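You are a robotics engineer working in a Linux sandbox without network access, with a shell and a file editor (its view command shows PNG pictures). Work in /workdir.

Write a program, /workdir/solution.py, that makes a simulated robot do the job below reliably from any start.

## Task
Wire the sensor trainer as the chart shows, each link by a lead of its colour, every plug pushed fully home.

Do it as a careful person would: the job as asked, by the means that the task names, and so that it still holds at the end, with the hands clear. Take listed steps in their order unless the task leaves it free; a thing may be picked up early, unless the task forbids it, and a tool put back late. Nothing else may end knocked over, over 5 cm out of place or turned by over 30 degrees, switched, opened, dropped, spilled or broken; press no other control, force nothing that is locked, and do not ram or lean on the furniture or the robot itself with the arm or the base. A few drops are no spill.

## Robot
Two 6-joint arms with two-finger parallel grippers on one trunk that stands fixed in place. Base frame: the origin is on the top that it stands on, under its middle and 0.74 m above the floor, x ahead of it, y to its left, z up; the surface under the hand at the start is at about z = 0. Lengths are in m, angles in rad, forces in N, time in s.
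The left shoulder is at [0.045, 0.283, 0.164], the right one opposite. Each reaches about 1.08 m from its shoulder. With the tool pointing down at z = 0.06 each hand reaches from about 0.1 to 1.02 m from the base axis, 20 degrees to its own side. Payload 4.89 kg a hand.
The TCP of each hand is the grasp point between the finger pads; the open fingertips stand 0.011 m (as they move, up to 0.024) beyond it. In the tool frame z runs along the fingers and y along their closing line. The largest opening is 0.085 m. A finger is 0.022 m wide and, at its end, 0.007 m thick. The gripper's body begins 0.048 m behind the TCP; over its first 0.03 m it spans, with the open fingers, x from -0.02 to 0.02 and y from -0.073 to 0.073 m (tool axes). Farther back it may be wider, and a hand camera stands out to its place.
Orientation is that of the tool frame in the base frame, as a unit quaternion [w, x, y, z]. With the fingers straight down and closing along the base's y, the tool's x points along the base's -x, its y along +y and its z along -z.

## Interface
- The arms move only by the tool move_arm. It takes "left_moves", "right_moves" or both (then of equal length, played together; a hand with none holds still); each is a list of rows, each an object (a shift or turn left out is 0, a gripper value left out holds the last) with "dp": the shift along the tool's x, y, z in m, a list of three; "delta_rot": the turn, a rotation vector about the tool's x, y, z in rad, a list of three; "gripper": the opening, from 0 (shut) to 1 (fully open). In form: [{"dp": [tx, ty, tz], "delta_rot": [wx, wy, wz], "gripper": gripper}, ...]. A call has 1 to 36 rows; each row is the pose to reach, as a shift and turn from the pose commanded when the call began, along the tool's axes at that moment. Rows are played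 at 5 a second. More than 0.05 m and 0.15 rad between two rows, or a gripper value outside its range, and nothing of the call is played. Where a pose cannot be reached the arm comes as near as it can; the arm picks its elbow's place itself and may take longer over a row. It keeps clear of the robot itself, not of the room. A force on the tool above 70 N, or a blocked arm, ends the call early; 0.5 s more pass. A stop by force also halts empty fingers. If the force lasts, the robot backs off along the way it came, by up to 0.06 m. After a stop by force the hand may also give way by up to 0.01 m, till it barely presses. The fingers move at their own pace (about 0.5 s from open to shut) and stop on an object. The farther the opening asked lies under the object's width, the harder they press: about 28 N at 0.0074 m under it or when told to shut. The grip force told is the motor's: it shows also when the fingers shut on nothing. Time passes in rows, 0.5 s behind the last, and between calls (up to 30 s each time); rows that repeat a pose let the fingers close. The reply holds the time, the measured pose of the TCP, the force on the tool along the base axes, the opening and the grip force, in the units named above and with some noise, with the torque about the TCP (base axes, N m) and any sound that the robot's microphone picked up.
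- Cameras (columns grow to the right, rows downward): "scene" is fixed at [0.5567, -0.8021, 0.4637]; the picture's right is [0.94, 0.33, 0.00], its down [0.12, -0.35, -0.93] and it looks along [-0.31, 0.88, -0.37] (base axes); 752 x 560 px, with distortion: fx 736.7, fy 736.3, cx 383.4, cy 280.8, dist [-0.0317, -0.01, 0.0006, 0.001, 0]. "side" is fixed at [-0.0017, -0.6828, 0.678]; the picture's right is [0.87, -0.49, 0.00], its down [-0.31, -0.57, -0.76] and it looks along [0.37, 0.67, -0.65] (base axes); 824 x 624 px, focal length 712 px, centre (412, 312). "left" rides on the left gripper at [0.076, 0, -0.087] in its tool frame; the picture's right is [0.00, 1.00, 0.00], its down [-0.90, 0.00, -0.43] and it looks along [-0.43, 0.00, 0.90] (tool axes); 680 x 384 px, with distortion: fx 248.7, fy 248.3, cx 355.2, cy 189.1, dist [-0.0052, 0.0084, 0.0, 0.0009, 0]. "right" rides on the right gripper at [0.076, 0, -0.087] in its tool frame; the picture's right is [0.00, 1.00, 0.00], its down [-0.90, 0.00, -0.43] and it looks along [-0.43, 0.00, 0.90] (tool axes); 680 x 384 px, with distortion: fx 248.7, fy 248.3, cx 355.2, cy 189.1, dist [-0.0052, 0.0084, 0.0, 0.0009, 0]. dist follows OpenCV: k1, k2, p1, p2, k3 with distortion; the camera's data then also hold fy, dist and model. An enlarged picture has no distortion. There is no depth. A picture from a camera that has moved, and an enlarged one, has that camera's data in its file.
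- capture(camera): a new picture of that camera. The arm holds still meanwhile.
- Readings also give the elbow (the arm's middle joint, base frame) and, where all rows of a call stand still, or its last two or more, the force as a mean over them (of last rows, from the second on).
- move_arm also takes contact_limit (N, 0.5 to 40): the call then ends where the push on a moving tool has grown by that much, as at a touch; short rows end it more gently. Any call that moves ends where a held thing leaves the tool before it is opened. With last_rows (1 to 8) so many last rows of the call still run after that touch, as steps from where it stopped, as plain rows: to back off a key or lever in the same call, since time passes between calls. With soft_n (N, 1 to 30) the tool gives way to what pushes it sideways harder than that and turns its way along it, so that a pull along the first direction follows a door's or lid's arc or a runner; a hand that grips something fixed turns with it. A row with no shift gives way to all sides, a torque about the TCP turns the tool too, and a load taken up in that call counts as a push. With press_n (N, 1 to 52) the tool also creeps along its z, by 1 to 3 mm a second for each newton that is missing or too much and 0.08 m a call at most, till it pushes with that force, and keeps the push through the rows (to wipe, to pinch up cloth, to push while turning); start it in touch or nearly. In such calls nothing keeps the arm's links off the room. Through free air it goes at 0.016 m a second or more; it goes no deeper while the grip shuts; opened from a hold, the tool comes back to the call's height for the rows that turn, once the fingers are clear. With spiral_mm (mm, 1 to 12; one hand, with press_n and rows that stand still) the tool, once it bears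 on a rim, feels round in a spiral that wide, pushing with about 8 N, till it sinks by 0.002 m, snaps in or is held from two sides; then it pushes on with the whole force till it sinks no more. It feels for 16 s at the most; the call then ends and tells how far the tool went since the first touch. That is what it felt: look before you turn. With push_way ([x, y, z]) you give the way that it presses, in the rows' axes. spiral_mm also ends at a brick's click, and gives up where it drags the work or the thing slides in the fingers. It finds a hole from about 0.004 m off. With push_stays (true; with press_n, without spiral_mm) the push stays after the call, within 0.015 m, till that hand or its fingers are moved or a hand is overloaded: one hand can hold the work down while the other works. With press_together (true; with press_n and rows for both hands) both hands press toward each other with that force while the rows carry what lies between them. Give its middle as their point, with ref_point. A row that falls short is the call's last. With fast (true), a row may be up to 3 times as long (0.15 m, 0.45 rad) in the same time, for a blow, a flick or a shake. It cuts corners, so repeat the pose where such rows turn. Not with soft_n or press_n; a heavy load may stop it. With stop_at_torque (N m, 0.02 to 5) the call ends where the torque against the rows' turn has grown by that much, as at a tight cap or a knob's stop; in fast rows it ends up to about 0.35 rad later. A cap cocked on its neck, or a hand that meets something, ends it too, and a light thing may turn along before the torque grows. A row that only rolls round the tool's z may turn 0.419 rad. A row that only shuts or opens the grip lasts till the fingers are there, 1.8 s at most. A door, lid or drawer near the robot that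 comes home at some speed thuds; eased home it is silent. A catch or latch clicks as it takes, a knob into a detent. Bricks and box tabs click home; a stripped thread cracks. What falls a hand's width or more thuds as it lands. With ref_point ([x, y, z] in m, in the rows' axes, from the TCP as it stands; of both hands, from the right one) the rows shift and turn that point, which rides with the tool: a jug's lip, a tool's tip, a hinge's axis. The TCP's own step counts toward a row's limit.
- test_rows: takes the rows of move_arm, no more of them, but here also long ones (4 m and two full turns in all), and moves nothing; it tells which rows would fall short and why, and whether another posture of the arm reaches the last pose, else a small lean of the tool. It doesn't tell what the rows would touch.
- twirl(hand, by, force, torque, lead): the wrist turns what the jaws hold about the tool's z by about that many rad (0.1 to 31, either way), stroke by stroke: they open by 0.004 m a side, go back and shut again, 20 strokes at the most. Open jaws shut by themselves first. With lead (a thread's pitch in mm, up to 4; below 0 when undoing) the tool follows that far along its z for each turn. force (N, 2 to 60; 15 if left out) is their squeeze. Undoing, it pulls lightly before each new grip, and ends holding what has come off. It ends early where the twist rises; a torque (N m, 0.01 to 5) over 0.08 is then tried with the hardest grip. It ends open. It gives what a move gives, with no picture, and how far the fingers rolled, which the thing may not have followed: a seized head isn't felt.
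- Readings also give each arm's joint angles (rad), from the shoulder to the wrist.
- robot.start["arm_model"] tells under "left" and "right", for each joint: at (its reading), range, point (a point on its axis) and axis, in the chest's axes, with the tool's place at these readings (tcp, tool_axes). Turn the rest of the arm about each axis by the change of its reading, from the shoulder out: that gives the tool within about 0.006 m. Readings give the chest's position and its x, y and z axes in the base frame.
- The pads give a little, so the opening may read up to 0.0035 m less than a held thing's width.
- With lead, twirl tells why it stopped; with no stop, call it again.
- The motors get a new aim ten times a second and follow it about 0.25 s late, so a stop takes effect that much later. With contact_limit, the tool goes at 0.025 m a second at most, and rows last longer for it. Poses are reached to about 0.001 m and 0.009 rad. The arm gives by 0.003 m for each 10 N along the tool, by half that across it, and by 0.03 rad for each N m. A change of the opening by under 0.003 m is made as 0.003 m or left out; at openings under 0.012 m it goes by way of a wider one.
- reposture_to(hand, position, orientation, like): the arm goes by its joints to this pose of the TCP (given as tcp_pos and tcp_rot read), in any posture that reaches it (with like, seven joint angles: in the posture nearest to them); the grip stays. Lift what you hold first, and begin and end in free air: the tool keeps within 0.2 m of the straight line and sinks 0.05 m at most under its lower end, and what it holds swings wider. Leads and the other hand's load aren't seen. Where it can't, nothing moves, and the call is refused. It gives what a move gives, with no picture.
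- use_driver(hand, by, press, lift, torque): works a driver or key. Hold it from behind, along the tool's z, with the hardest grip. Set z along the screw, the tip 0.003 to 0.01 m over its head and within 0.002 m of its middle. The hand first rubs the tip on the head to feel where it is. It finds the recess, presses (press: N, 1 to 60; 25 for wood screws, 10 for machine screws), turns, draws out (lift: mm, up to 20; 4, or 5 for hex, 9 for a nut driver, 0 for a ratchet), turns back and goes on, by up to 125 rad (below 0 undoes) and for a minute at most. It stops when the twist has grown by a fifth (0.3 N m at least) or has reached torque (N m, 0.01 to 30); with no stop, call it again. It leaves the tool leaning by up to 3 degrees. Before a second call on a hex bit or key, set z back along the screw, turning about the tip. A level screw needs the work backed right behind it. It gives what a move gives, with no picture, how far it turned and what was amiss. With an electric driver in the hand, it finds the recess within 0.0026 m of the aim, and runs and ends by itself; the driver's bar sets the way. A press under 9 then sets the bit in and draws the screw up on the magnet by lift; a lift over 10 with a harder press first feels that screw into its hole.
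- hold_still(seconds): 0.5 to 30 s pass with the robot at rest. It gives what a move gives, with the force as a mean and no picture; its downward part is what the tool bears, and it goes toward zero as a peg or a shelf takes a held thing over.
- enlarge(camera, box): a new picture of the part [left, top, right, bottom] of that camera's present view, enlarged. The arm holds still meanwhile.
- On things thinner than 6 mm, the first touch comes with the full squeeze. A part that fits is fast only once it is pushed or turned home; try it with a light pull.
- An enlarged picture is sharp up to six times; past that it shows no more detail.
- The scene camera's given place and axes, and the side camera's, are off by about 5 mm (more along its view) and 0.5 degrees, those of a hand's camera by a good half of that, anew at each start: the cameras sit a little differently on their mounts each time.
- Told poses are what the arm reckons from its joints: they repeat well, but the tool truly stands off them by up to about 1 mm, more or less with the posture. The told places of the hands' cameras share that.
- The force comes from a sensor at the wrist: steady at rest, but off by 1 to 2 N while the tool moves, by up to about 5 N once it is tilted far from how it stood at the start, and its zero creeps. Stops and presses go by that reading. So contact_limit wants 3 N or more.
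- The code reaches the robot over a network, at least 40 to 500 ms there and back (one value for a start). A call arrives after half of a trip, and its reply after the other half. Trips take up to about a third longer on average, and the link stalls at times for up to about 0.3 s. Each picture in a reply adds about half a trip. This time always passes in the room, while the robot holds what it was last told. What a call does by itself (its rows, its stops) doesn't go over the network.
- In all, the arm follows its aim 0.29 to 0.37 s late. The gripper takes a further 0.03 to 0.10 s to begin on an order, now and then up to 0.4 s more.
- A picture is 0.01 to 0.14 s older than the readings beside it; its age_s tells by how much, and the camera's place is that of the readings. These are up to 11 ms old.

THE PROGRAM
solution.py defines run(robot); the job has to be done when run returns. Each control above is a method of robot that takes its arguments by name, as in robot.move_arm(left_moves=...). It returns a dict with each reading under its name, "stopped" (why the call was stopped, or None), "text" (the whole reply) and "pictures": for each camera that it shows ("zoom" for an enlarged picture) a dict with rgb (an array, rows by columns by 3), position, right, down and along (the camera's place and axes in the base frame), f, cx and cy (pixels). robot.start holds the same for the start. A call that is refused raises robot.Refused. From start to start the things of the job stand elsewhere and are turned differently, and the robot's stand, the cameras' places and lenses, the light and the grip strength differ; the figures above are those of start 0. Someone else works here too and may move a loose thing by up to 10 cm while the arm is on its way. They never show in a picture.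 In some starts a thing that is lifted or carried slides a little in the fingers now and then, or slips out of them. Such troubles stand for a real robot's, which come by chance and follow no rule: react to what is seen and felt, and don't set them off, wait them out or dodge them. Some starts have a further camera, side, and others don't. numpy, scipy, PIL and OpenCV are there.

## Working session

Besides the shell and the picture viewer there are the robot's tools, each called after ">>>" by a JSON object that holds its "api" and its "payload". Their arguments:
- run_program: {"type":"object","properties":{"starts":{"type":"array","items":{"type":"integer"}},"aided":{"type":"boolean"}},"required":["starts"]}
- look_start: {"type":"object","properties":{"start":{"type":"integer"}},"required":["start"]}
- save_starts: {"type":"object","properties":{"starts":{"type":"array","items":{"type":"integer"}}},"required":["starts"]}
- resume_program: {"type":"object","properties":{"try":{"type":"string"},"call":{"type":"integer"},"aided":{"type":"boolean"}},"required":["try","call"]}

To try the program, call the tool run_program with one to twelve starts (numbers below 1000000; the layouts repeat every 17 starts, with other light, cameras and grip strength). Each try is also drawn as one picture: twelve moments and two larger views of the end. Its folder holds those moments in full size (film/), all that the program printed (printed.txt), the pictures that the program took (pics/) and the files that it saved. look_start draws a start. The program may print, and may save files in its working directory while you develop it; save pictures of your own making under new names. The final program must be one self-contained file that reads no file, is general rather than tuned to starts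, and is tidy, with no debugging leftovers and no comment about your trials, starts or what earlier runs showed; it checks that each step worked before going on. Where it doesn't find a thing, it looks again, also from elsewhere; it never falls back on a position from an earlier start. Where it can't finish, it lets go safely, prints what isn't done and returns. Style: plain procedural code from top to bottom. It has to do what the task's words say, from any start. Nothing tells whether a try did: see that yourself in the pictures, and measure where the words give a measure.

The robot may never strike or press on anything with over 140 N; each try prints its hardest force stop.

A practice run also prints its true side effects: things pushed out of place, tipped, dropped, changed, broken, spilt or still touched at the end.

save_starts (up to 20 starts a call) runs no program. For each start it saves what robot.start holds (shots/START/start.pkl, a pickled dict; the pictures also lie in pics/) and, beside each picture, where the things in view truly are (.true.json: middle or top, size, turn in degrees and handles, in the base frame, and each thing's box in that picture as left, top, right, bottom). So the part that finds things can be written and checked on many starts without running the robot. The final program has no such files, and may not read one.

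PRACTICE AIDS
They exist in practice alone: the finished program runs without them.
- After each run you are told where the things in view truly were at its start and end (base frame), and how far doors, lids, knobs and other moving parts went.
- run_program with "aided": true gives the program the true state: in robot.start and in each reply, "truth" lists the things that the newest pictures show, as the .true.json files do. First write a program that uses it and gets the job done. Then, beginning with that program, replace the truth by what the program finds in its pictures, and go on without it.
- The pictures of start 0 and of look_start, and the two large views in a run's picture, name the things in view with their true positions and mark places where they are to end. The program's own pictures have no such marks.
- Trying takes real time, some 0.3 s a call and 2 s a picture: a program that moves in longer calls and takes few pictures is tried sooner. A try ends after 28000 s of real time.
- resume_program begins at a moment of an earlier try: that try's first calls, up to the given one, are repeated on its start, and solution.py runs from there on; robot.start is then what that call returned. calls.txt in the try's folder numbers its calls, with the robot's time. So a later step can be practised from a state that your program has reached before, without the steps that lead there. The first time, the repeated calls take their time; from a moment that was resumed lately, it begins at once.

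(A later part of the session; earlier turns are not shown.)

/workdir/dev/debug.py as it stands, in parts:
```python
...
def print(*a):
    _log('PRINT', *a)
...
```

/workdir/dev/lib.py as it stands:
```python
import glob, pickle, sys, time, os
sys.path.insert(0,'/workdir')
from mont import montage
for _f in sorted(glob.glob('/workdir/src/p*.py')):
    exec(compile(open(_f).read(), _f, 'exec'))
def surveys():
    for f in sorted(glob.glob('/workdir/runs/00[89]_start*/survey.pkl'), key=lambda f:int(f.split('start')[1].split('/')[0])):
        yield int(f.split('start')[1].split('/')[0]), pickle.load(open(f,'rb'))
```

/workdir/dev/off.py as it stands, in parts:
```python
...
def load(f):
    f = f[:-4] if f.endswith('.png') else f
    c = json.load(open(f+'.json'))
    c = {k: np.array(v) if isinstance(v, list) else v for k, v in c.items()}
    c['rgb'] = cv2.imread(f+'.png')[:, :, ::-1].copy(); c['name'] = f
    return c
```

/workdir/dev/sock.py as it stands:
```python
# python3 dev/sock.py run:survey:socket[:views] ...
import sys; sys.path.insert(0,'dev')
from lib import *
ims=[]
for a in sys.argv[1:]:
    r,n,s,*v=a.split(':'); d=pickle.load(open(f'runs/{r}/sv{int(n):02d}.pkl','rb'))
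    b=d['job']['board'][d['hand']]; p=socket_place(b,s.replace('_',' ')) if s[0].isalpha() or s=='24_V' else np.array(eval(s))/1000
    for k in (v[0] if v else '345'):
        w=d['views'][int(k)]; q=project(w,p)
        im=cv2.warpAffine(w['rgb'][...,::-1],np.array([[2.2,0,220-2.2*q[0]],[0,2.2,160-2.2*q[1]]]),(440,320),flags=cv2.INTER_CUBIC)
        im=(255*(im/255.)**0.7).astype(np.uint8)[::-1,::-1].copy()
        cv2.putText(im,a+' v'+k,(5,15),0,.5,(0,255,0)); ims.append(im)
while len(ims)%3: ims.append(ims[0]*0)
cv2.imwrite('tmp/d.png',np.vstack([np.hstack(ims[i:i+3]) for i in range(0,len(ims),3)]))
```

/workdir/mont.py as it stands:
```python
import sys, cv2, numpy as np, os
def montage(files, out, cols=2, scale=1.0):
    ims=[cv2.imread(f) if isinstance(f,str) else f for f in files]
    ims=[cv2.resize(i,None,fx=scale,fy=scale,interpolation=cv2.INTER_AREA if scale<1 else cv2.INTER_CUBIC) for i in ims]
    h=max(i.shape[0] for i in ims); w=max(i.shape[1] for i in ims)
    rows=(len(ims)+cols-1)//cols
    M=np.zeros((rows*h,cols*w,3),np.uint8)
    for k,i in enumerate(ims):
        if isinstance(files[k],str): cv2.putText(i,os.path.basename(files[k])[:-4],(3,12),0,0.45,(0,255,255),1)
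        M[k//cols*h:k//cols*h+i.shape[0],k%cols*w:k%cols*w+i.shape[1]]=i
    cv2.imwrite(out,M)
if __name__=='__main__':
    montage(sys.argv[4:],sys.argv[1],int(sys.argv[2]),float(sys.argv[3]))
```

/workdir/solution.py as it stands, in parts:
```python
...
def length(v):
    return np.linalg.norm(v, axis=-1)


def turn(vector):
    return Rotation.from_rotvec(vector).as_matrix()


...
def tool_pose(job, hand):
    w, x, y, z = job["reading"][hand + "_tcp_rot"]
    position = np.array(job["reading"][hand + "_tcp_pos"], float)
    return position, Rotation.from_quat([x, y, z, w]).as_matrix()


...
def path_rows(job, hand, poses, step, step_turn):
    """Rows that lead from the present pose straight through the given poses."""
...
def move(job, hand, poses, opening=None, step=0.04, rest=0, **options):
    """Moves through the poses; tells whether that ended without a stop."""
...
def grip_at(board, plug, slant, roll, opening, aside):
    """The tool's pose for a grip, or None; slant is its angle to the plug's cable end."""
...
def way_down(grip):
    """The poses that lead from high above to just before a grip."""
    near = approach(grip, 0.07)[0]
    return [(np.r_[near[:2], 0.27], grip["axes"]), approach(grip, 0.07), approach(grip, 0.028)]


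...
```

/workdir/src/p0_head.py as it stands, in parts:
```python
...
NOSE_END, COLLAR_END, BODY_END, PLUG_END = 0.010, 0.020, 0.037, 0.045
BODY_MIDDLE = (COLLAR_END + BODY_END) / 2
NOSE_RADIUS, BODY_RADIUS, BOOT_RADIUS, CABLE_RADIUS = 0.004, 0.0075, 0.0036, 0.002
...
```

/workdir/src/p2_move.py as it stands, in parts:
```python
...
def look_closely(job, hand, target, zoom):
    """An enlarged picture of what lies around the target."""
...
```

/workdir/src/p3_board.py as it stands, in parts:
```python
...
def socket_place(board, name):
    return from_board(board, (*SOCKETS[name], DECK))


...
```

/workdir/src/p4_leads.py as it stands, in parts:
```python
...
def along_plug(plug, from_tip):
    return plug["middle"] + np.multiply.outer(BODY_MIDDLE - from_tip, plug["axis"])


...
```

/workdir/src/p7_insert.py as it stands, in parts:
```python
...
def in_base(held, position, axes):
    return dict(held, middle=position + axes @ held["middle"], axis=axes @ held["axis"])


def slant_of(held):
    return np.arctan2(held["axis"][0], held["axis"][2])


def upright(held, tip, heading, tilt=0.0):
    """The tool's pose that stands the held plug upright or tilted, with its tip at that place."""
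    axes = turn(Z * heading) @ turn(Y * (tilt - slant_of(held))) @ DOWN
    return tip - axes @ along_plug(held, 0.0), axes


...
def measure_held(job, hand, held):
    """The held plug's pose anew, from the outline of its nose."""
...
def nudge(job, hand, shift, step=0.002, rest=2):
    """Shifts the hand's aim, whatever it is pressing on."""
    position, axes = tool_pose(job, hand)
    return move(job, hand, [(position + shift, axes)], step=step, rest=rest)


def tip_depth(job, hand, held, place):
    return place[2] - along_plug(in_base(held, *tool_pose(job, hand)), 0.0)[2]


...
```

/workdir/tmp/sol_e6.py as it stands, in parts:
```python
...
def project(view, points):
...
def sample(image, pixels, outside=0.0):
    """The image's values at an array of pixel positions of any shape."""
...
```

View /workdir/tmp/d.png

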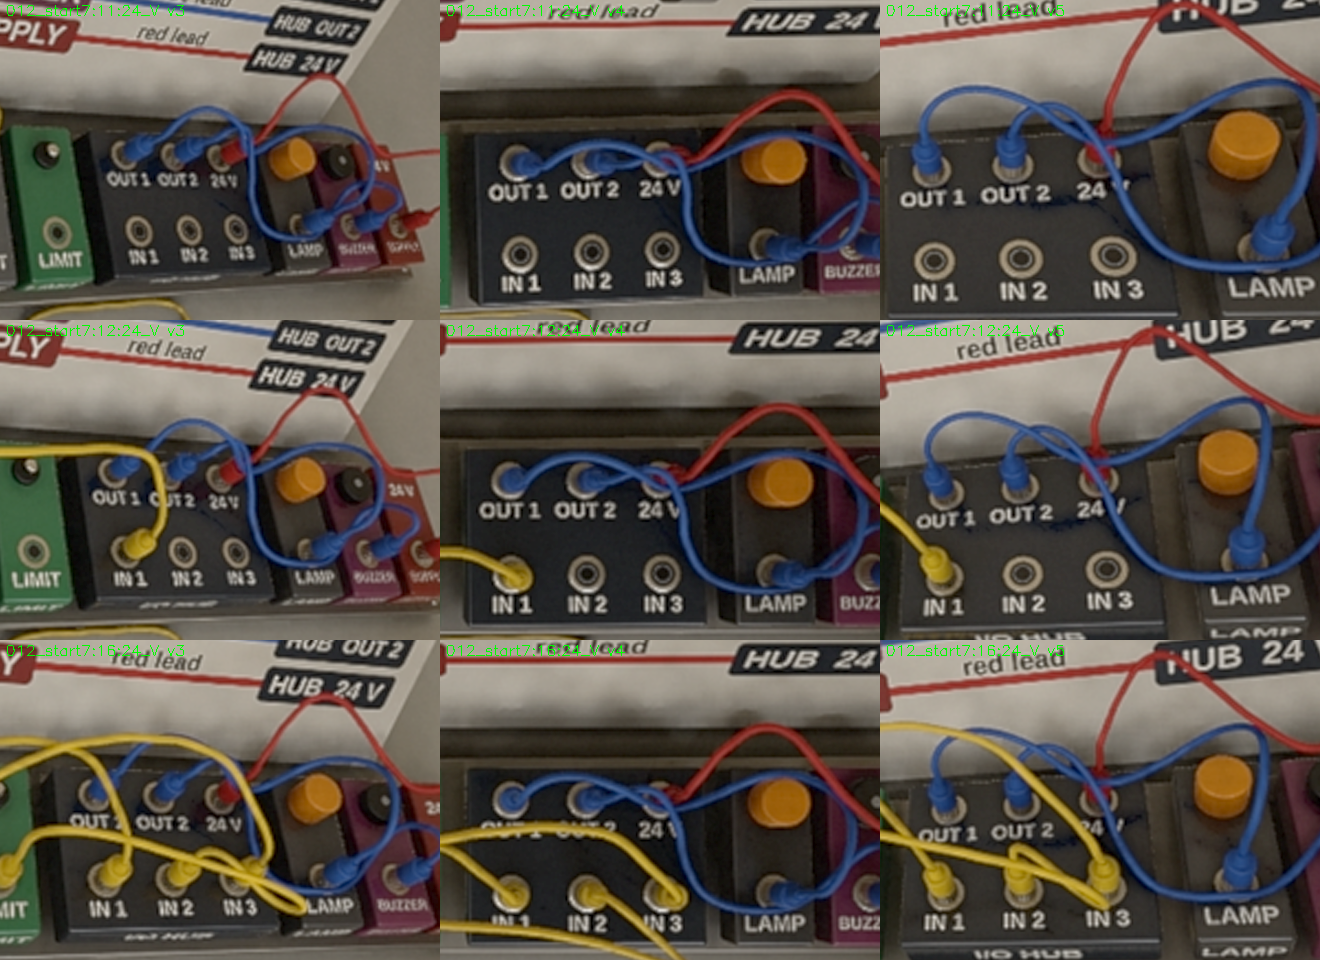

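```bash
cd /workdir && cat > exp.sh <<'E'
#!/bin/bash
# exp.sh script.py  : script defines go(job); job is chosen among runs/$RUNS by joint-free match on start pictures
cd /workdir; cat $(ls src/p*.py | LC_ALL=C sort) > solution.py
python3 - "$@" >> solution.py <<'P'
import sys,pickle,base64
jobs={}
for a in sys.argv[2:]:
    r,n,call=a.split(':'); d=pickle.load(open(f'runs/{r}/sv{int(n):02d}.pkl','rb')); j=d['job']
    for h in j['lens']: j['lens'][h]['rgb']=None
    t=[float(l.split()[1]) for l in open(f'runs/{r}/calls.txt') if l.split()[0]==call][0]
    j['name']=a; j['scene']={'plugs':d['plugs'],'leads':d['leads']}
    try: j['held']=dict(pickle.load(open(f'runs/{r}/held{int(call):04d}.pkl','rb'))['held'],socket=None,likeness=[0,0,0])
    except OSError: pass
    jobs[t]=j
print("import pickle as _p, base64 as _b\n_JOBS=_p.loads(_b.b64decode(%r))"%base64.b64encode(pickle.dumps(jobs)))
print(open(sys.argv[1]).read())
print('''
def run(robot):
    job=_JOBS[min(_JOBS,key=lambda t:abs(t-robot.start['time_s']))]
    for h in job['lens']: job['lens'][h]['rgb']=np.zeros((384,680,3),np.uint8)
    job.update(robot=robot,reading=robot.start); go(job)
''')
P
cat dev/debug.py >> solution.py; python3 -m py_compile solution.py; rm -rf __pycache__
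E
chmod +x exp.sh; cat > dev/e1.py <<'E'
def go(job):
    hand='left'; board=job['board'][hand]; sc=job['scene']
    plug=min(sc['plugs'],key=lambda p:length(p['middle']-[.159,.269,.008]))
    grip=grip_at(board,plug,0.8,0.0,0.027,0.0)
    rows=path_rows(job,hand,way_down(grip),0.03,0.14); o,f=tool_pose(job,hand)
    poses=[(o+f@r['dp'],f@turn(r['delta_rot'])) for r in rows]
    for k,p in enumerate(poses[:12]):
        move(job,hand,[p],0.027); r=job['reading']
        print(k,np.round(p[0],3),r['left_tcp_pos'],r['left_joint angles'],r['left_elbow'],r['left_wrist_force'])
        if k in (7,11): job['robot'].capture(camera='scene')
E
./exp.sh dev/e1.py 012_start10:7:263
```

```text
(no output)
```

>>> {"api": "resume_program", "payload": {"try": "012_start10", "call": 263, "aided": true}}

```text
start 10: the program ran to its end; ended at 615 s after 14 calls; force stops 0; side effects: none; picture: runs/013_start10/film.png
truly, at the start (base frame, m): yellow lead middle [0.251, 0.254, 0.003]; yellow plug middle [0.154, 0.268, 0.008], turned -83.0 degrees; yellow plug middle [0.16, 0.217, 0.008], turned -83.0 degrees; yellow lead middle [0.337, 0.173, 0.018]; yellow plug middle [0.254, 0.19, 0.007], turned -85.0 degrees; yellow plug middle [0.258, 0.141, 0.007], turned -85.0 degrees; yellow lead middle [0.306, 0.069, 0.003]; yellow plug middle [0.209, 0.059, 0.008], turned -68.0 degrees; yellow plug middle [0.228, 0.011, 0.008], turned -68.0 degrees; blue lead middle [0.279, -0.041, 0.003]; blue plug middle [0.181, -0.038, 0.008], turned -76.0 degrees; blue plug middle [0.193, -0.088, 0.008], turned -76.0 degrees; blue lead middle [0.321, -0.228, 0.003]; blue plug middle [0.253, -0.157, 0.008], turned -121.0 degrees; blue plug middle [0.226, -0.202,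 0.008], turned -121.0 degrees; red lead middle [0.241, -0.225, 0.01]
truly, at the end (base frame, m): yellow lead middle [0.251, 0.254, 0.003]; yellow plug middle [0.154, 0.268, 0.008], turned -83.0 degrees; yellow plug middle [0.16, 0.217, 0.008], turned -83.0 degrees; yellow lead middle [0.337, 0.173, 0.018]; yellow plug middle [0.254, 0.19, 0.007], turned -85.0 degrees; yellow plug middle [0.258, 0.141, 0.007], turned -85.0 degrees; yellow lead middle [0.306, 0.069, 0.003]; yellow plug middle [0.209, 0.059, 0.008], turned -68.0 degrees; yellow plug middle [0.228, 0.011, 0.008], turned -68.0 degrees; blue lead middle [0.471, -0.106, 0.075]; blue plug middle [0.484, -0.005, 0.054], turned 164.0 degrees; blue plug middle [0.429, -0.175, 0.054], turned -95.0 degrees; blue lead middle [0.475, -0.038, 0.14]; blue plug middle [0.484, 0.04, 0.054], turned -130.0 degrees; blue plug middle [0.428, -0.117, 0.054], turned -95.0 degrees; red lead middle [0.469, -0.143, 0.139]
```

```bash
cd /workdir; d=$(ls -d runs/* | tail -1); echo $d; cat $d/log.txt | cut -c1-220; ls $d/pics
```

```text
runs/013_start10
[1 601s] PRINT 0 [0.293 0.28  0.298] [0.2934, 0.2805, 0.298] [-0.017, -0.25, 0.0, 1.876, 1.023, 1.531, -0.044] [-0.0451, 0.4109, 0.5758] [-1.1, -1.4, -0.1]
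[2 602s] PRINT 1 [0.268 0.278 0.293] [0.2676, 0.2783, 0.2931] [-0.014, -0.293, 0.0, 1.925, 0.998, 1.527, -0.012] [-0.063, 0.4111, 0.571] [-1.2, -1.7, -0.4]
[3 603s] PRINT 2 [0.243 0.276 0.287] [0.2437, 0.2769, 0.2867] [-0.016, -0.33, 0.0, 1.972, 0.97, 1.52, 0.005] [-0.0781, 0.4109, 0.566] [-0.8, -1.2, 0.0]
[4 604s] PRINT 3 [0.219 0.274 0.281] [0.2186, 0.2743, 0.2811] [-0.017, -0.372, 0.0, 2.019, 0.942, 1.511, 0.028] [-0.094, 0.4102, 0.56] [-1.1, -1.5, -0.1]
[5 605s] PRINT 4 [0.194 0.272 0.276] [0.1935, 0.2721, 0.2759] [-0.014, -0.419, 0.0, 2.065, 0.916, 1.506, 0.054] [-0.112, 0.4111, 0.552] [-1.1, -1.4, -0.3]
[6 606s] PRINT 5 [0.169 0.27  0.27 ] [0.1694, 0.2703, 0.27] [-0.014, -0.454, 0.0, 2.11, 0.883, 1.499, 0.075] [-0.1258, 0.4112, 0.5461] [-1.0, -1.2, -0.2]
[7 608s] PRINT 6 [0.169 0.27  0.241] [0.1689, 0.2705, 0.2409] [-0.012, -0.445, 0.0, 2.18, 0.962, 1.501, 0.068] [-0.1231, 0.411, 0.548] [-1.5, -1.5, -0.1]
[8 609s] PRINT 7 [0.169 0.27  0.212] [0.169, 0.2704, 0.2122] [-0.016, -0.429, 0.0, 2.246, 1.045, 1.499, 0.072] [-0.117, 0.4101, 0.5501] [-1.0, -0.9, 0.0]
[10 611s]    >> left hand out of reach, approached as far as the arm can: row 1 (row 1: the arm would meet the robot's body; short by 0.017 m and 0.0 rad) [169.3, 270.4, 199.6]
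[10 611s] PRINT 8 [0.169 0.27  0.183] [0.1693, 0.2704, 0.1996] [-0.014, -0.424, 0.0, 2.274, 1.087, 1.501, 0.075] [-0.115, 0.411, 0.5509] [-1.4, -1.3, -0.1]
[11 612s]    >> left hand out of reach, approached as far as the arm can: row 1 (row 1: the arm would meet the robot's body; short by 0.023 m and 0.0 rad) [169.2, 270.4, 199.7]
[11 612s] PRINT 9 [0.169 0.27  0.153] [0.1692, 0.2704, 0.1997] [-0.014, -0.424, 0.0, 2.274, 1.087, 1.501, 0.075] [-0.115, 0.411, 0.5509] [-1.3, -1.4, 0.2]
[12 613s]    >> left hand out of reach, approached as far as the arm can: row 1 (row 1: the arm would meet the robot's body; short by 0.038 m and 0.0 rad) [169.2, 270.4, 199.7]
[12 613s] PRINT 10 [0.169 0.27  0.124] [0.1692, 0.2704, 0.1997] [-0.014, -0.424, 0.0, 2.274, 1.087, 1.501, 0.075] [-0.115, 0.411, 0.5509] [-1.7, -1.4, 0.0]
[13 614s]    >> left hand out of reach, approached as far as the arm can: row 1 (row 1: the arm would meet the robot's body; short by 0.035 m and 0.0 rad) [169.2, 270.4, 199.7]
[13 614s] PRINT 11 [0.169 0.27  0.095] [0.1692, 0.2704, 0.1997] [-0.014, -0.424, 0.0, 2.274, 1.087, 1.501, 0.075] [-0.115, 0.411, 0.5509] [-1.3, -1.4, 0.1]
[14 614s] real 19
314_scene.json
314_scene.png
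319_scene.json
319_scene.png
```

```bash
cd /workdir && python3 dev/sock.py 012_start1:7:[300,0,10]:045 012_start2:5:[380,-97,16]:045 012_start6:13:[344,88,8]:045 012_start2:2:[366,-205,9]:045; grep -E "SURVEY|inspect" runs/012_start1/log.txt | tail -10 | cut -c1-80;  grep -E "SURVEY|inspect" runs/012_start2/log.txt | head -12 | cut -c1-80
```

```text
[189 402s]   inspect blue  [257, -37, 8] hd -27 tilt 90 lk [0.71, 0.18, 0.8] TRU
[218 451s] SURVEY 7 right
[222 472s]   inspect blue  [277, 10, 8] hd -29 tilt 91 lk [0.71, 0.18, 0.79] TRU
[245 511s] SURVEY 8 right
[249 530s]   inspect blue  [266, -63, 9] hd 19 tilt 84 lk [0.7, 0.18, 0.8] TRUE 
[272 568s] SURVEY 9 right
[276 588s]   inspect blue  [272, -63, 10] hd 17 tilt 80 lk [0.68, 0.18, 0.79] TR
[299 626s] SURVEY 10 right
[303 647s]   inspect blue  [277, -65, 10] hd 22 tilt 80 lk [0.66, 0.18, 0.79] TR
[326 684s] SURVEY 11 right
[44 73s] SURVEY 1 right
[48 89s]   inspect red  [247, -309, 8] hd 32 tilt 90 lk [0.72, 0.17, 0.84]
[81 140s] SURVEY 2 right
[85 157s]   inspect red  [366, -205, 9] hd 3 tilt 82 lk [0.74, 0.18, 0.67]
[105 188s] SURVEY 3 right
[109 204s]   inspect red  [371, -200, 11] hd -2 tilt 74 lk [0.73, 0.18, 0.58]
[136 248s] SURVEY 4 right
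[140 266s]   inspect blue  [342, -127, 8] hd 91 tilt 88 lk [0.67, 0.18, 0.83] TR
[169 318s] SURVEY 5 right
[173 336s]   inspect blue  [380, -97, 16] hd 31 tilt 56 lk [0.73, 0.18, 0.71] TR
[196 374s] SURVEY 6 right
[200 390s]   inspect blue  [320, -176, 11] hd 6 tilt 71 lk [0.75, 0.18, 0.76] TR
```

View /workdir/tmp/d.png

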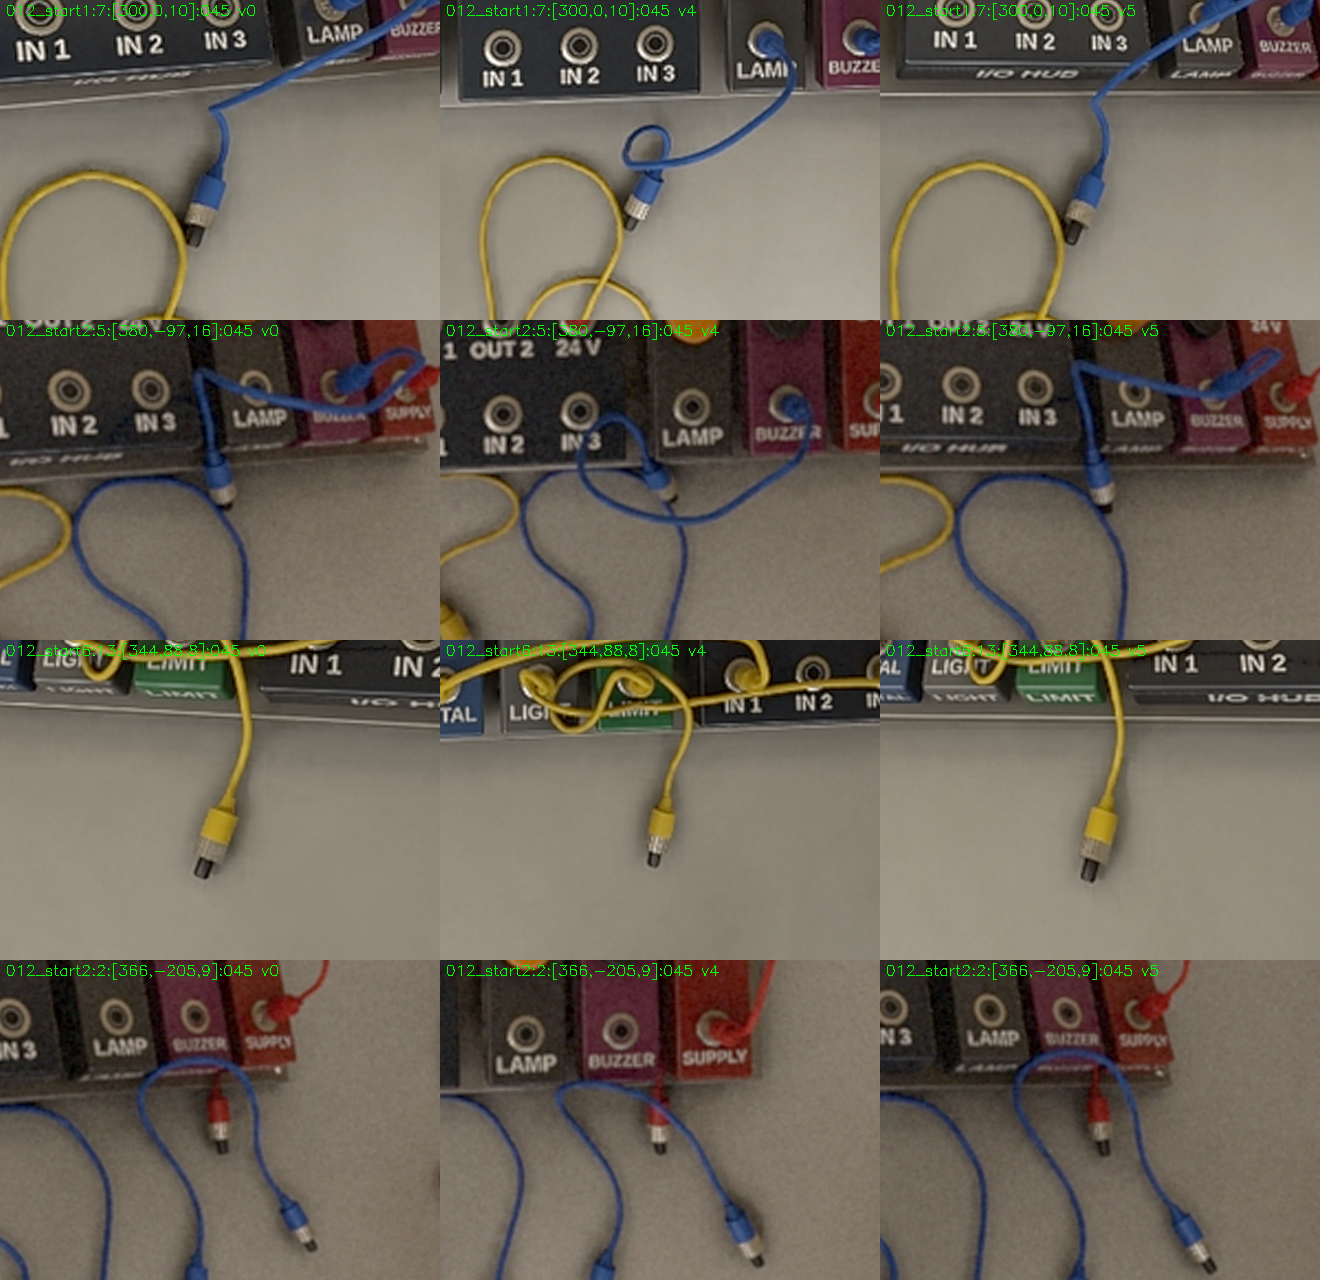

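```bash
cd /workdir && cat > dev/e2.py <<'E'
def shot(job,hand,place,name,ims):
    v=look_closely(job,hand,place+0.012*Z,3.0); im=(255*(v['rgb'][::-1,::-1,::-1]/255.)**0.7).astype(np.uint8).copy()
    cv2.putText(im,name,(5,20),0,.7,(0,255,0)); ims.append(cv2.resize(im,None,fx=.66,fy=.66,interpolation=cv2.INTER_AREA))
    return v
def go(job):
    hand=job['hand']; board=job['board'][hand]; held=job['held']
    place=socket_place(board,'IN 2' if hand=='left' else 'LAMP'); ims=[]
    y=tool_pose(job,hand)[1][:,1]; heading=np.arctan2(-y[0],y[1])
    held=measure_held(job,hand,held)
    shot(job,hand,place,'hover',ims)
    P=lambda x,z: upright(held,place+x*X+z*Z,heading)
    move(job,hand,[P(-0.05,0.035),P(-0.05,0.002)],step=0.01)
    shot(job,hand,place,'before',ims)
    move(job,hand,[P(0.018,0.002)],step=0.005,rest=2); print(job['reading'][hand+'_wrist_force'])
    shot(job,hand,place,'over',ims)
    move(job,hand,[P(0.0,0.002)],step=0.005,rest=2); print(job['reading'][hand+'_wrist_force'])
    shot(job,hand,place,'back',ims)
    for k in range(10):
        nudge(job,hand,-0.002*Z); print('depth',round(tip_depth(job,hand,held,place)*1000,1),job['reading'][hand+'_wrist_force'])
        if k in (4,9): shot(job,hand,place,'push',ims)
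    cv2.imwrite('out.png',np.vstack([np.hstack(ims[:3]),np.hstack(ims[3:])]))
E
./exp.sh dev/e2.py 012_start9:5:187 012_start7:7:242 012_start6:15:484
```

```text
(no output)
```

>>> {"api": "resume_program", "payload": {"try": "012_start9", "call": 187}}

```text
start 9: the program ran to its end; ended at 432 s after 20 calls; force stops 0; side effects: plug3 out1 is still touched; lead4 blue is still touched; picture: runs/014_start9/film.png
truly, at the start (base frame, m): yellow lead middle [0.322, 0.255, 0.003]; yellow plug middle [0.246, 0.317, 0.008], turned -114.0 degrees; yellow plug middle [0.225, 0.269, 0.008], turned -114.0 degrees; yellow lead middle [0.384, 0.184, 0.037]; yellow plug middle [0.31, 0.234, 0.008], turned -103.0 degrees; yellow plug middle [0.299, 0.184, 0.008], turned -103.0 degrees; yellow lead middle [0.325, 0.118, 0.003]; yellow plug middle [0.227, 0.121, 0.008], turned -76.0 degrees; yellow plug middle [0.239, 0.071, 0.008], turned -76.0 degrees; blue lead middle [0.333, -0.009, 0.008]; blue plug middle [0.235, 0.005, 0.008], turned -81.0 degrees; blue plug middle [0.243, -0.047, 0.008], turned -81.0 degrees; blue lead middle [0.266, -0.062, 0.003]; blue plug middle [0.167, -0.068, 0.008], turned -71.0 degrees; blue plug middle [0.184, -0.117, 0.008], turned -71.0 degrees; red lead middle [0.381, -0.31, 0.003]
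truly, at the end (base frame, m): yellow lead middle [0.322, 0.255, 0.003]; yellow plug middle [0.246, 0.317, 0.008], turned -114.0 degrees; yellow plug middle [0.225, 0.269, 0.008], turned -114.0 degrees; yellow lead middle [0.384, 0.184, 0.037]; yellow plug middle [0.31, 0.234, 0.008], turned -103.0 degrees; yellow plug middle [0.299, 0.184, 0.008], turned -103.0 degrees; yellow lead middle [0.325, 0.118, 0.003]; yellow plug middle [0.227, 0.121, 0.008], turned -76.0 degrees; yellow plug middle [0.239, 0.071, 0.008], turned -76.0 degrees; blue lead middle [0.427, -0.034, 0.066]; blue plug middle [0.298, -0.009, 0.012], turned -131.0 degrees; blue plug middle [0.428, -0.067, 0.054], turned -156.0 degrees; blue lead middle [0.454, -0.044, 0.067]; blue plug middle [0.484, 0.045, 0.054], turned 161.0 degrees; blue plug middle [0.428, -0.125, 0.054], turned -88.0 degrees; red lead middle [0.458, -0.115, 0.068]
```

>>> {"api": "resume_program", "payload": {"try": "012_start7", "call": 242}}

```text
start 7: the program ran to its end; ended at 581 s after 20 calls; force stops 0; side effects: plug3 out1 is still touched; picture: runs/015_start7/film.png
truly, at the start (base frame, m): yellow lead middle [0.336, 0.345, 0.003]; yellow plug middle [0.244, 0.313, 0.008], turned -55.0 degrees; yellow plug middle [0.273, 0.27, 0.008], turned -55.0 degrees; yellow lead middle [0.336, 0.159, 0.003]; yellow plug middle [0.259, 0.204, 0.008], turned -113.0 degrees; yellow plug middle [0.239, 0.157, 0.008], turned -113.0 degrees; yellow lead middle [0.366, 0.056, 0.004]; yellow plug middle [0.297, 0.076, 0.008], turned -68.0 degrees; yellow plug middle [0.316, 0.028, 0.008], turned -68.0 degrees; blue lead middle [0.331, -0.018, 0.007]; blue plug middle [0.233, -0.037, 0.008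], turned -60.0 degrees; blue plug middle [0.259, -0.081, 0.008], turned -60.0 degrees; blue lead middle [0.268, -0.098, 0.003]; blue plug middle [0.169, -0.098, 0.008], turned -75.0 degrees; blue plug middle [0.183, -0.148, 0.008], turned -75.0 degrees; red lead middle [0.385, -0.268, 0.003]
truly, at the end (base frame, m): yellow lead middle [0.336, 0.345, 0.003]; yellow plug middle [0.244, 0.313, 0.008], turned -55.0 degrees; yellow plug middle [0.273, 0.27, 0.008], turned -55.0 degrees; yellow lead middle [0.336, 0.159, 0.003]; yellow plug middle [0.259, 0.204, 0.008], turned -113.0 degrees; yellow plug middle [0.239, 0.157, 0.008], turned -113.0 degrees; yellow lead middle [0.366, 0.056, 0.004]; yellow plug middle [0.297, 0.076, 0.008], turned -68.0 degrees; yellow plug middle [0.316, 0.028, 0.008], turned -68.0 degrees; blue lead middle [0.43, -0.082, 0.069]; blue plug middle [0.309, -0.096, 0.012], turned -126.0 degrees; blue plug middle [0.428, -0.117, 0.054], turned -96.0 degrees; blue lead middle [0.459, -0.097, 0.068]; blue plug middle [0.484, -0.005, 0.054], turned 159.0 degrees; blue plug middle [0.428, -0.175, 0.054], turned -92.0 degrees; red lead middle [0.472, -0.145, 0.117]
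```

```bash
cd /workdir; for d in $(ls -d runs/* | tail -2); do echo $d; grep -v nudge $d/log.txt | cut -c1-120; done; python3 mont.py tmp/d.png 1 1 $(ls -d runs/* | tail -2 | sed 's/$/\/out.png/')
```

```text
runs/014_start9
[1 0s]   held contrast 1.10 end -1.11 mid 0.41 width 9.812 blue  [428, -66, 98] hd 179 tilt 0 lk [0, 0, 0]
[5 412s] PRINT [-0.8, -0.6, -1.1]
[7 414s] PRINT [0.3, 0.1, -0.8]
[9 416s] PRINT depth 0.2 [-0.5, 0.0, -0.6]
[10 418s] PRINT depth 1.5 [1.4, 1.0, 1.8]
[11 420s] PRINT depth 2.5 [0.8, -0.1, 2.5]
[12 422s] PRINT depth 3.8 [1.6, 2.1, 5.7]
[13 423s] PRINT depth 5.6 [0.2, -0.8, 7.2]
[15 425s] PRINT depth 6.1 [1.0, 1.1, 9.3]
[16 427s] PRINT depth 6.7 [0.5, 0.1, 12.3]
[17 428s] PRINT depth 7.9 [-0.2, -1.1, 16.1]
[18 430s] PRINT depth 8.4 [-1.8, -4.0, 21.2]
[19 432s]    >> heard: snap [415.9, -55.8, 69.0]
[19 432s] PRINT depth 11.4 [0.6, -1.2, 16.7]
[20 432s] real 79
runs/015_start7
[1 0s]   held contrast 1.91 end 0.36 mid -1.05 width 8.240 blue  [428, -120, 100] hd -134 tilt 0 lk [0, 0, 0]
[5 559s] PRINT [-0.8, 0.2, 0.8]
[7 562s] PRINT [-0.2, 0.3, 1.2]
[9 564s] PRINT depth -0.6 [-0.2, 0.3, 1.5]
[10 566s] PRINT depth 1.0 [-2.7, -0.2, 3.5]
[11 568s] PRINT depth 1.9 [-3.6, 0.0, 5.4]
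[12 570s] PRINT depth 2.8 [-4.1, -0.3, 6.8]
[13 571s] PRINT depth 4.9 [-4.0, -0.4, 8.2]
[15 574s] PRINT depth 5.6 [-4.2, -0.7, 11.3]
[16 575s] PRINT depth 6.1 [-4.5, -0.8, 13.4]
[17 577s]    >> heard: snap [412.4, -121.9, 70.4]
[17 577s] PRINT depth 9.8 [-3.4, -0.1, 10.0]
[18 579s] PRINT depth 10.6 [-4.0, -0.3, 13.8]
[19 581s] PRINT depth 10.6 [-4.5, -0.7, 20.1]
[20 581s] real 76
```

View /workdir/tmp/d.png

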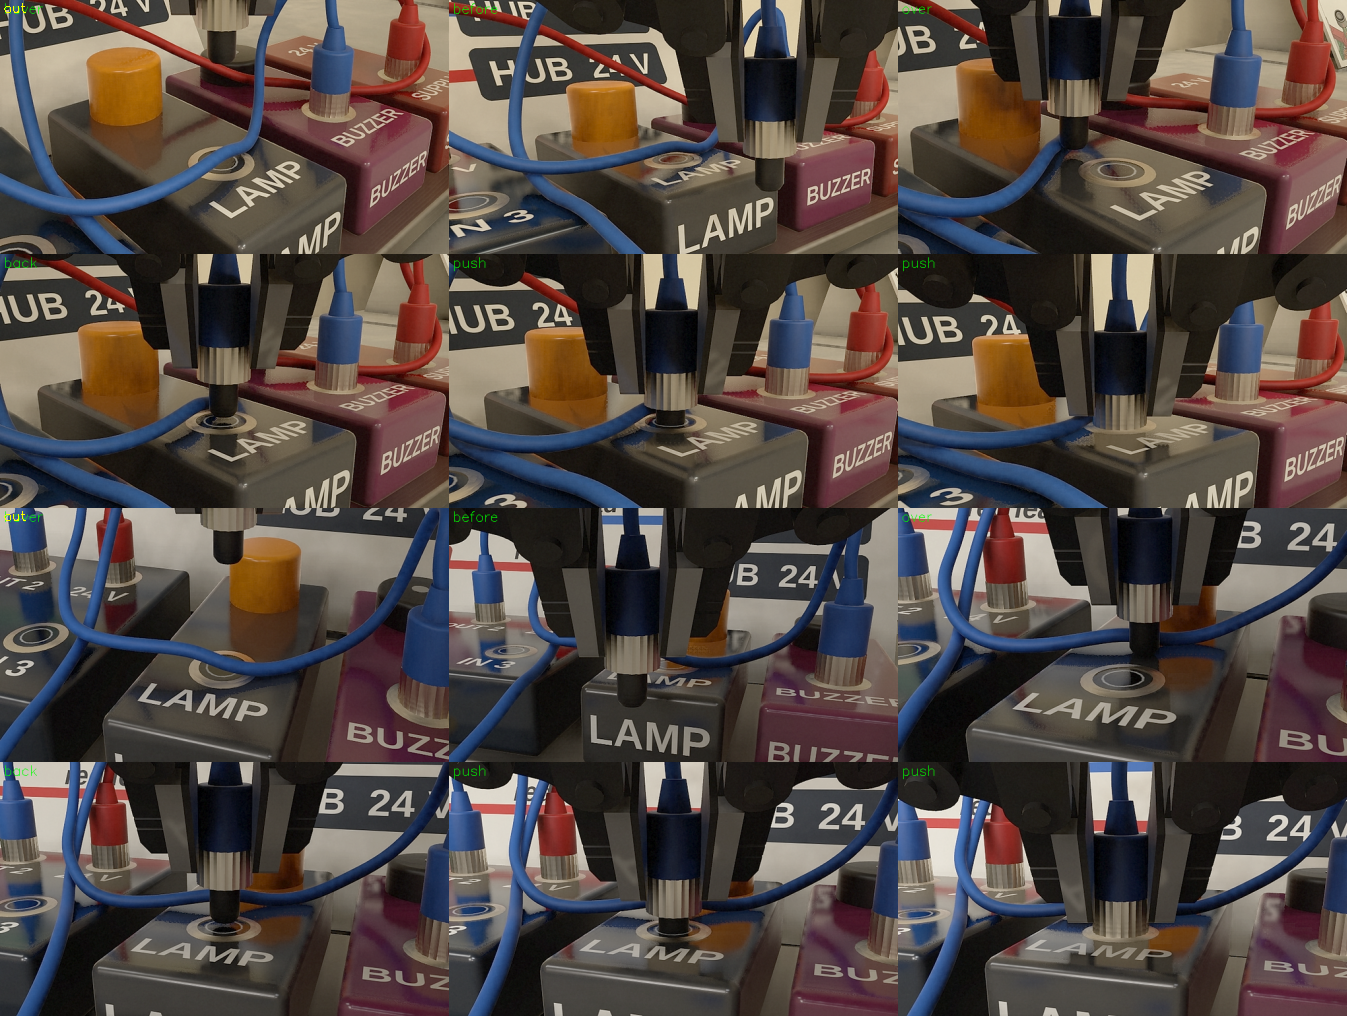

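```bash
cd /workdir && cat > dev/t6.py <<'E'
import sys; sys.path.insert(0,'dev')
from lib import *
def held_poses(held, changes):
    """Changes are rows of (aside, toward the tip, toward the camera, tilt)."""
    slant = slant_of(held) + changes[:, 3:]
    axis = np.sin(slant) * X + np.cos(slant) * Z
    collar = along_plug(held, NOSE_END) + changes[:, :3] @ [Y, held["axis"], np.cross(Y, held["axis"])]
    return collar + NOSE_END * axis, axis

def outline(eye, tips, axes):
    outward = np.cross(Y, axes)[:, None]
    def points(from_tip, aside, out):
        from_tip, aside, out = (np.ravel(v)[:, None] for v in np.broadcast_arrays(from_tip, aside, out))
        return tips[:, None] - from_tip * axes[:, None] + aside * Y + out * outward
    angles = np.linspace(-1.25, 1.25, 21)
    arc = BODY_RADIUS * np.sin(angles), BODY_RADIUS * np.cos(angles)
    end = points(0.0, np.linspace(-0.0018, 0.0018, 10), 0.0)
    end += 0.0028 * np.sign(((tips - eye) * axes).sum(1))[:, None, None] * outward
    flank = np.linspace(0.0025, 0.008, 10)
    return [points(flank, -NR, 0.0), points(flank, NR, 0.0), end, points(NOSE_END, *arc), points(COLLAR_END, *arc),
            points(np.linspace(0.0105, 0.0135, 5), [[-CR], [CR]], 0.0)]
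NR,CR=0.004,0.0075
def fit(view, held, pose):
    position, axes = pose
    view = dict(view, eye=(view["eye"] - position) @ axes, axes=axes.T @ view["axes"])
    image = view["rgb"].astype(np.float32)
    level = cv2.GaussianBlur(image.mean(2), (0, 0), 4)[..., None] + 10
    across, down = (ndimage.gaussian_filter(image, (1.2, 1.2, 0), order) / level for order in ((0, 1, 0), (1, 0, 0)))
    edges = [np.maximum(-across.mean(2), 0), np.maximum(across.mean(2), 0), np.maximum(-down.mean(2), 0),
             np.abs(down).mean(2), np.ptp(down, axis=2), np.abs(across).mean(2)]
    edges = [e / (cv2.dilate(e, np.ones((7, 7))) + 0.05) for e in edges]
    steps = np.array([0.0005, 0.0005, 0.004, 0.1]); best = np.zeros(4)
    for reach, blur in (((4, 24, 2, 8), 3.0), ((2,) * 4, 2.0), ((2,) * 4, 1.0), ((2,) * 4, 0.7), ((2,) * 4, 0.7)):
        changes = best + steps * np.array(list(itertools.product(*(range(-r, r + 1) for r in reach))))
        tips, ways = held_poses(held, changes)
        score = sum(sample(cv2.GaussianBlur(edge, (0, 0), blur), project(view, part)).sum(1)
                    for edge, part in zip(edges, outline(view["eye"], tips, ways)))
        score -= PRIOR*np.abs(changes[:, 2] - 0.02 * changes[:, 3]) / 0.002
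        best, steps = changes[score.argmax()], steps / 2
    k = score.argmax()
    im = (255*(view['rgb'][..., ::-1]/255.)**.7).astype(np.uint8).copy()
    for part in outline(view["eye"], tips[k:k+1], ways[k:k+1]):
        for q in project(view, part[0]): cv2.circle(im, tuple(int(x) for x in q.round()), 1, (0, 255, 0), -1)
    return best, score.max(), dict(held, middle=tips[k] - BODY_MIDDLE * ways[k], axis=ways[k]), im[80:,220:460].copy()
rows=[];ims=[]
for f in sorted(glob.glob('runs/012*/held*.pkl')):
    d=pickle.load(open(f,'rb')); t=time.time(); b,s,h,im=fit(d['view'],d['held'],d['pose']); t=time.time()-t
    p=in_base(h,*d['pose']); c=along_plug(p,0.0225)
    tr=[t for t in d['truth'] or [] if 'plug' in t['name'] and 'centre' in t and length(c-t['centre'])<.015]
    e=(c-tr[0]['centre'])*1000 if tr else np.zeros(3)*np.nan; tt=tr[0].get('tilt',0) if tr else np.nan
    e0=(along_plug(in_base(d['held'],*d['pose']),0.0225)-tr[0]['centre'])*1000 if tr else e
    tilt=np.degrees(np.arccos(-p['axis'][2])); rows.append(np.r_[b[:3]*1000,np.degrees(b[3]),s,e,tilt-tt,e0])
    if abs(b[2])>.002 or abs(b[3])>.07 or s<40 or abs(tilt-tt)>3:
        print(f[9:],np.round(rows[-1],1).tolist(),tt); cv2.putText(im,f[14:-4],(3,15),0,.5,(0,255,255)); ims.append(im)
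rows=np.array(rows); print(len(rows),t); print(np.round(np.nanpercentile(rows,[2,16,50,84,98],axis=0),1))
montage(ims[:18],'tmp/d.png',6,1)
E
python3 dev/t6.py
```

```text
Traceback (most recent call last):
  File "/workdir/dev/t6.py", line 47, in <module>
    d=pickle.load(open(f,'rb')); t=time.time(); b,s,h,im=fit(d['view'],d['held'],d['pose']); t=time.time()-t
                                                         ~~~^^^^^^^^^^^^^^^^^^^^^^^^^^^^^^^
  File "/workdir/dev/t6.py", line 38, in fit
    score -= PRIOR*np.abs(changes[:, 2] - 0.02 * changes[:, 3]) / 0.002
             ^^^^^
NameError: name 'PRIOR' is not defined
```

```bash
cd /workdir && sed -i 's/^NR,CR=0.004,0.0075/NR,CR,PRIOR=0.004,0.0075,0.0/' dev/t6.py && python3 dev/t6.py | tail -32
```

```text
start8/held0154.pkl [0.3, 1.1, 1.5, 10.0, 45.1, 0.3, 0.2, -0.1, 7.1, -0.4, -0.1, 1.2] 3
start8/held0187.pkl [0.2, 1.0, 2.0, 6.1, 45.1, -0.8, -0.2, 0.9, 5.2, -0.2, -0.3, 2.0] 1
start8/held0218.pkl [0.8, 1.8, -2.0, 9.0, 42.0, 3.8, 0.0, -0.8, 9.0, -0.2, -0.7, 1.2] 0
start8/held0259.pkl [-0.8, -0.3, 2.5, 10.7, 35.2, -1.0, -0.9, -0.6, 7.5, -1.3, -0.2, -0.6] 3
start8/held0290.pkl [-1.8, -1.0, 0.2, 7.2, 35.7, 0.1, -1.9, -0.4, 6.3, -1.2, -0.1, -1.3] 1
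start8/held0326.pkl [-1.1, -1.0, 4.2, 6.8, 39.2, -3.6, -1.8, 1.4, 5.7, -1.3, 0.1, 0.5] 1
start8/held0357.pkl [-1.1, -0.0, 0.0, 8.6, 34.9, 0.6, -1.1, -0.7, 7.5, -1.3, 0.0, -0.6] 1
start8/held0414.pkl [-0.8, -0.2, 2.0, 8.6, 38.4, -1.7, -1.1, -0.0, 7.6, -1.6, -0.3, -0.1] 1
start8/held0445.pkl [-1.4, -0.8, 6.2, 24.7, 44.4, -3.3, -1.1, 1.4, 1.9, -2.5, 0.4, 1.8] 23
start8/held0460.pkl [0.1, -8.7, 9.5, -45.8, 28.6, nan, nan, nan, nan, nan, nan, nan] nan
start9/held0059.pkl [0.4, 0.9, 0.2, 8.6, 38.5, nan, nan, nan, nan, nan, nan, nan] nan
start9/held0090.pkl [-0.2, -0.6, 0.5, 5.7, 40.8, nan, nan, nan, nan, nan, nan, nan] nan
start9/held0123.pkl [0.4, -0.4, 2.3, 6.4, 40.1, -0.8, 0.2, 0.6, 6.4, 0.0, -0.2, 0.3] 0
start9/held0154.pkl [0.4, 0.0, 0.8, 7.5, 39.8, 1.2, 0.5, -0.5, 7.7, 0.3, 0.1, -0.4] 0
start9/held0187.pkl [-0.6, 1.0, 0.5, 8.6, 36.2, 0.6, -1.6, -0.4, 8.4, -0.0, -0.2, 0.7] 0
start9/held0193.pkl [2.5, 11.9, -7.8, -41.9, 25.8, nan, nan, nan, nan, nan, nan, nan] nan
start9/held0230.pkl [0.0, 1.2, -1.5, 10.4, 36.0, 3.9, -1.3, -0.8, 10.0, 0.3, -0.2, 0.6] 0
start9/held0236.pkl [-0.4, -1.5, 2.0, -46.9, 30.9, -12.1, 3.4, -7.3, 43.9, -1.3, 0.5, -4.8] 3
start9/held0279.pkl [-0.2, -1.8, 1.5, 8.2, 41.1, 0.6, 0.2, -0.3, 7.2, 0.4, 0.5, -2.0] 1
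start9/held0316.pkl [0.3, -0.5, 3.0, 6.8, 44.9, -1.5, 0.8, 0.2, 5.8, 0.0, 0.4, -0.1] 1
start9/held0347.pkl [0.4, 0.4, 0.2, 8.2, 40.2, 1.2, -0.1, -0.6, 8.2, -0.4, -0.5, -0.0] 0
start9/held0387.pkl [-1.0, 1.7, 0.0, 7.5, 37.6, 1.3, 0.4, 0.5, 6.1, -0.6, 0.7, 2.3] 1
start9/held0454.pkl [-0.9, 1.4, 0.5, 7.2, 41.7, 0.4, -0.3, 0.5, 6.0, -0.7, 0.5, 2.0] 1
start9/held0485.pkl [-0.6, 1.0, 1.0, 6.8, 41.0, 0.2, -0.2, 0.8, 5.8, -0.1, 0.5, 1.9] 1
start9/held0518.pkl [-0.9, 1.1, 1.8, 8.2, 38.4, -0.9, -0.7, -0.2, 7.3, -1.0, 0.3, 1.0] 1
start9/held0549.pkl [-0.0, 2.6, -2.5, 11.8, 36.1, 5.7, 0.1, -1.4, 9.5, 0.7, 0.2, 1.5] 2
113 0.6826891899108887
[[ -1.8  -1.5  -3.9 -32.   31.2  -3.4  -1.8  -2.1  -0.3  -2.1  -0.8  -1.4]
 [ -0.9  -0.6  -1.2   5.4  35.7  -1.6  -1.1  -0.6   5.   -1.   -0.6  -0.2]
 [ -0.    0.5   1.2   7.5  38.7   0.2   0.    0.1   7.   -0.3  -0.1   0.6]
 [  0.9   1.6   2.5   9.7  41.1   2.7   0.8   0.7   8.4   0.3   0.4   1.8]
 [  1.5   3.5   5.2  11.7  45.1   5.9   1.7   1.7  10.8   1.1   0.7   2.7]]
```

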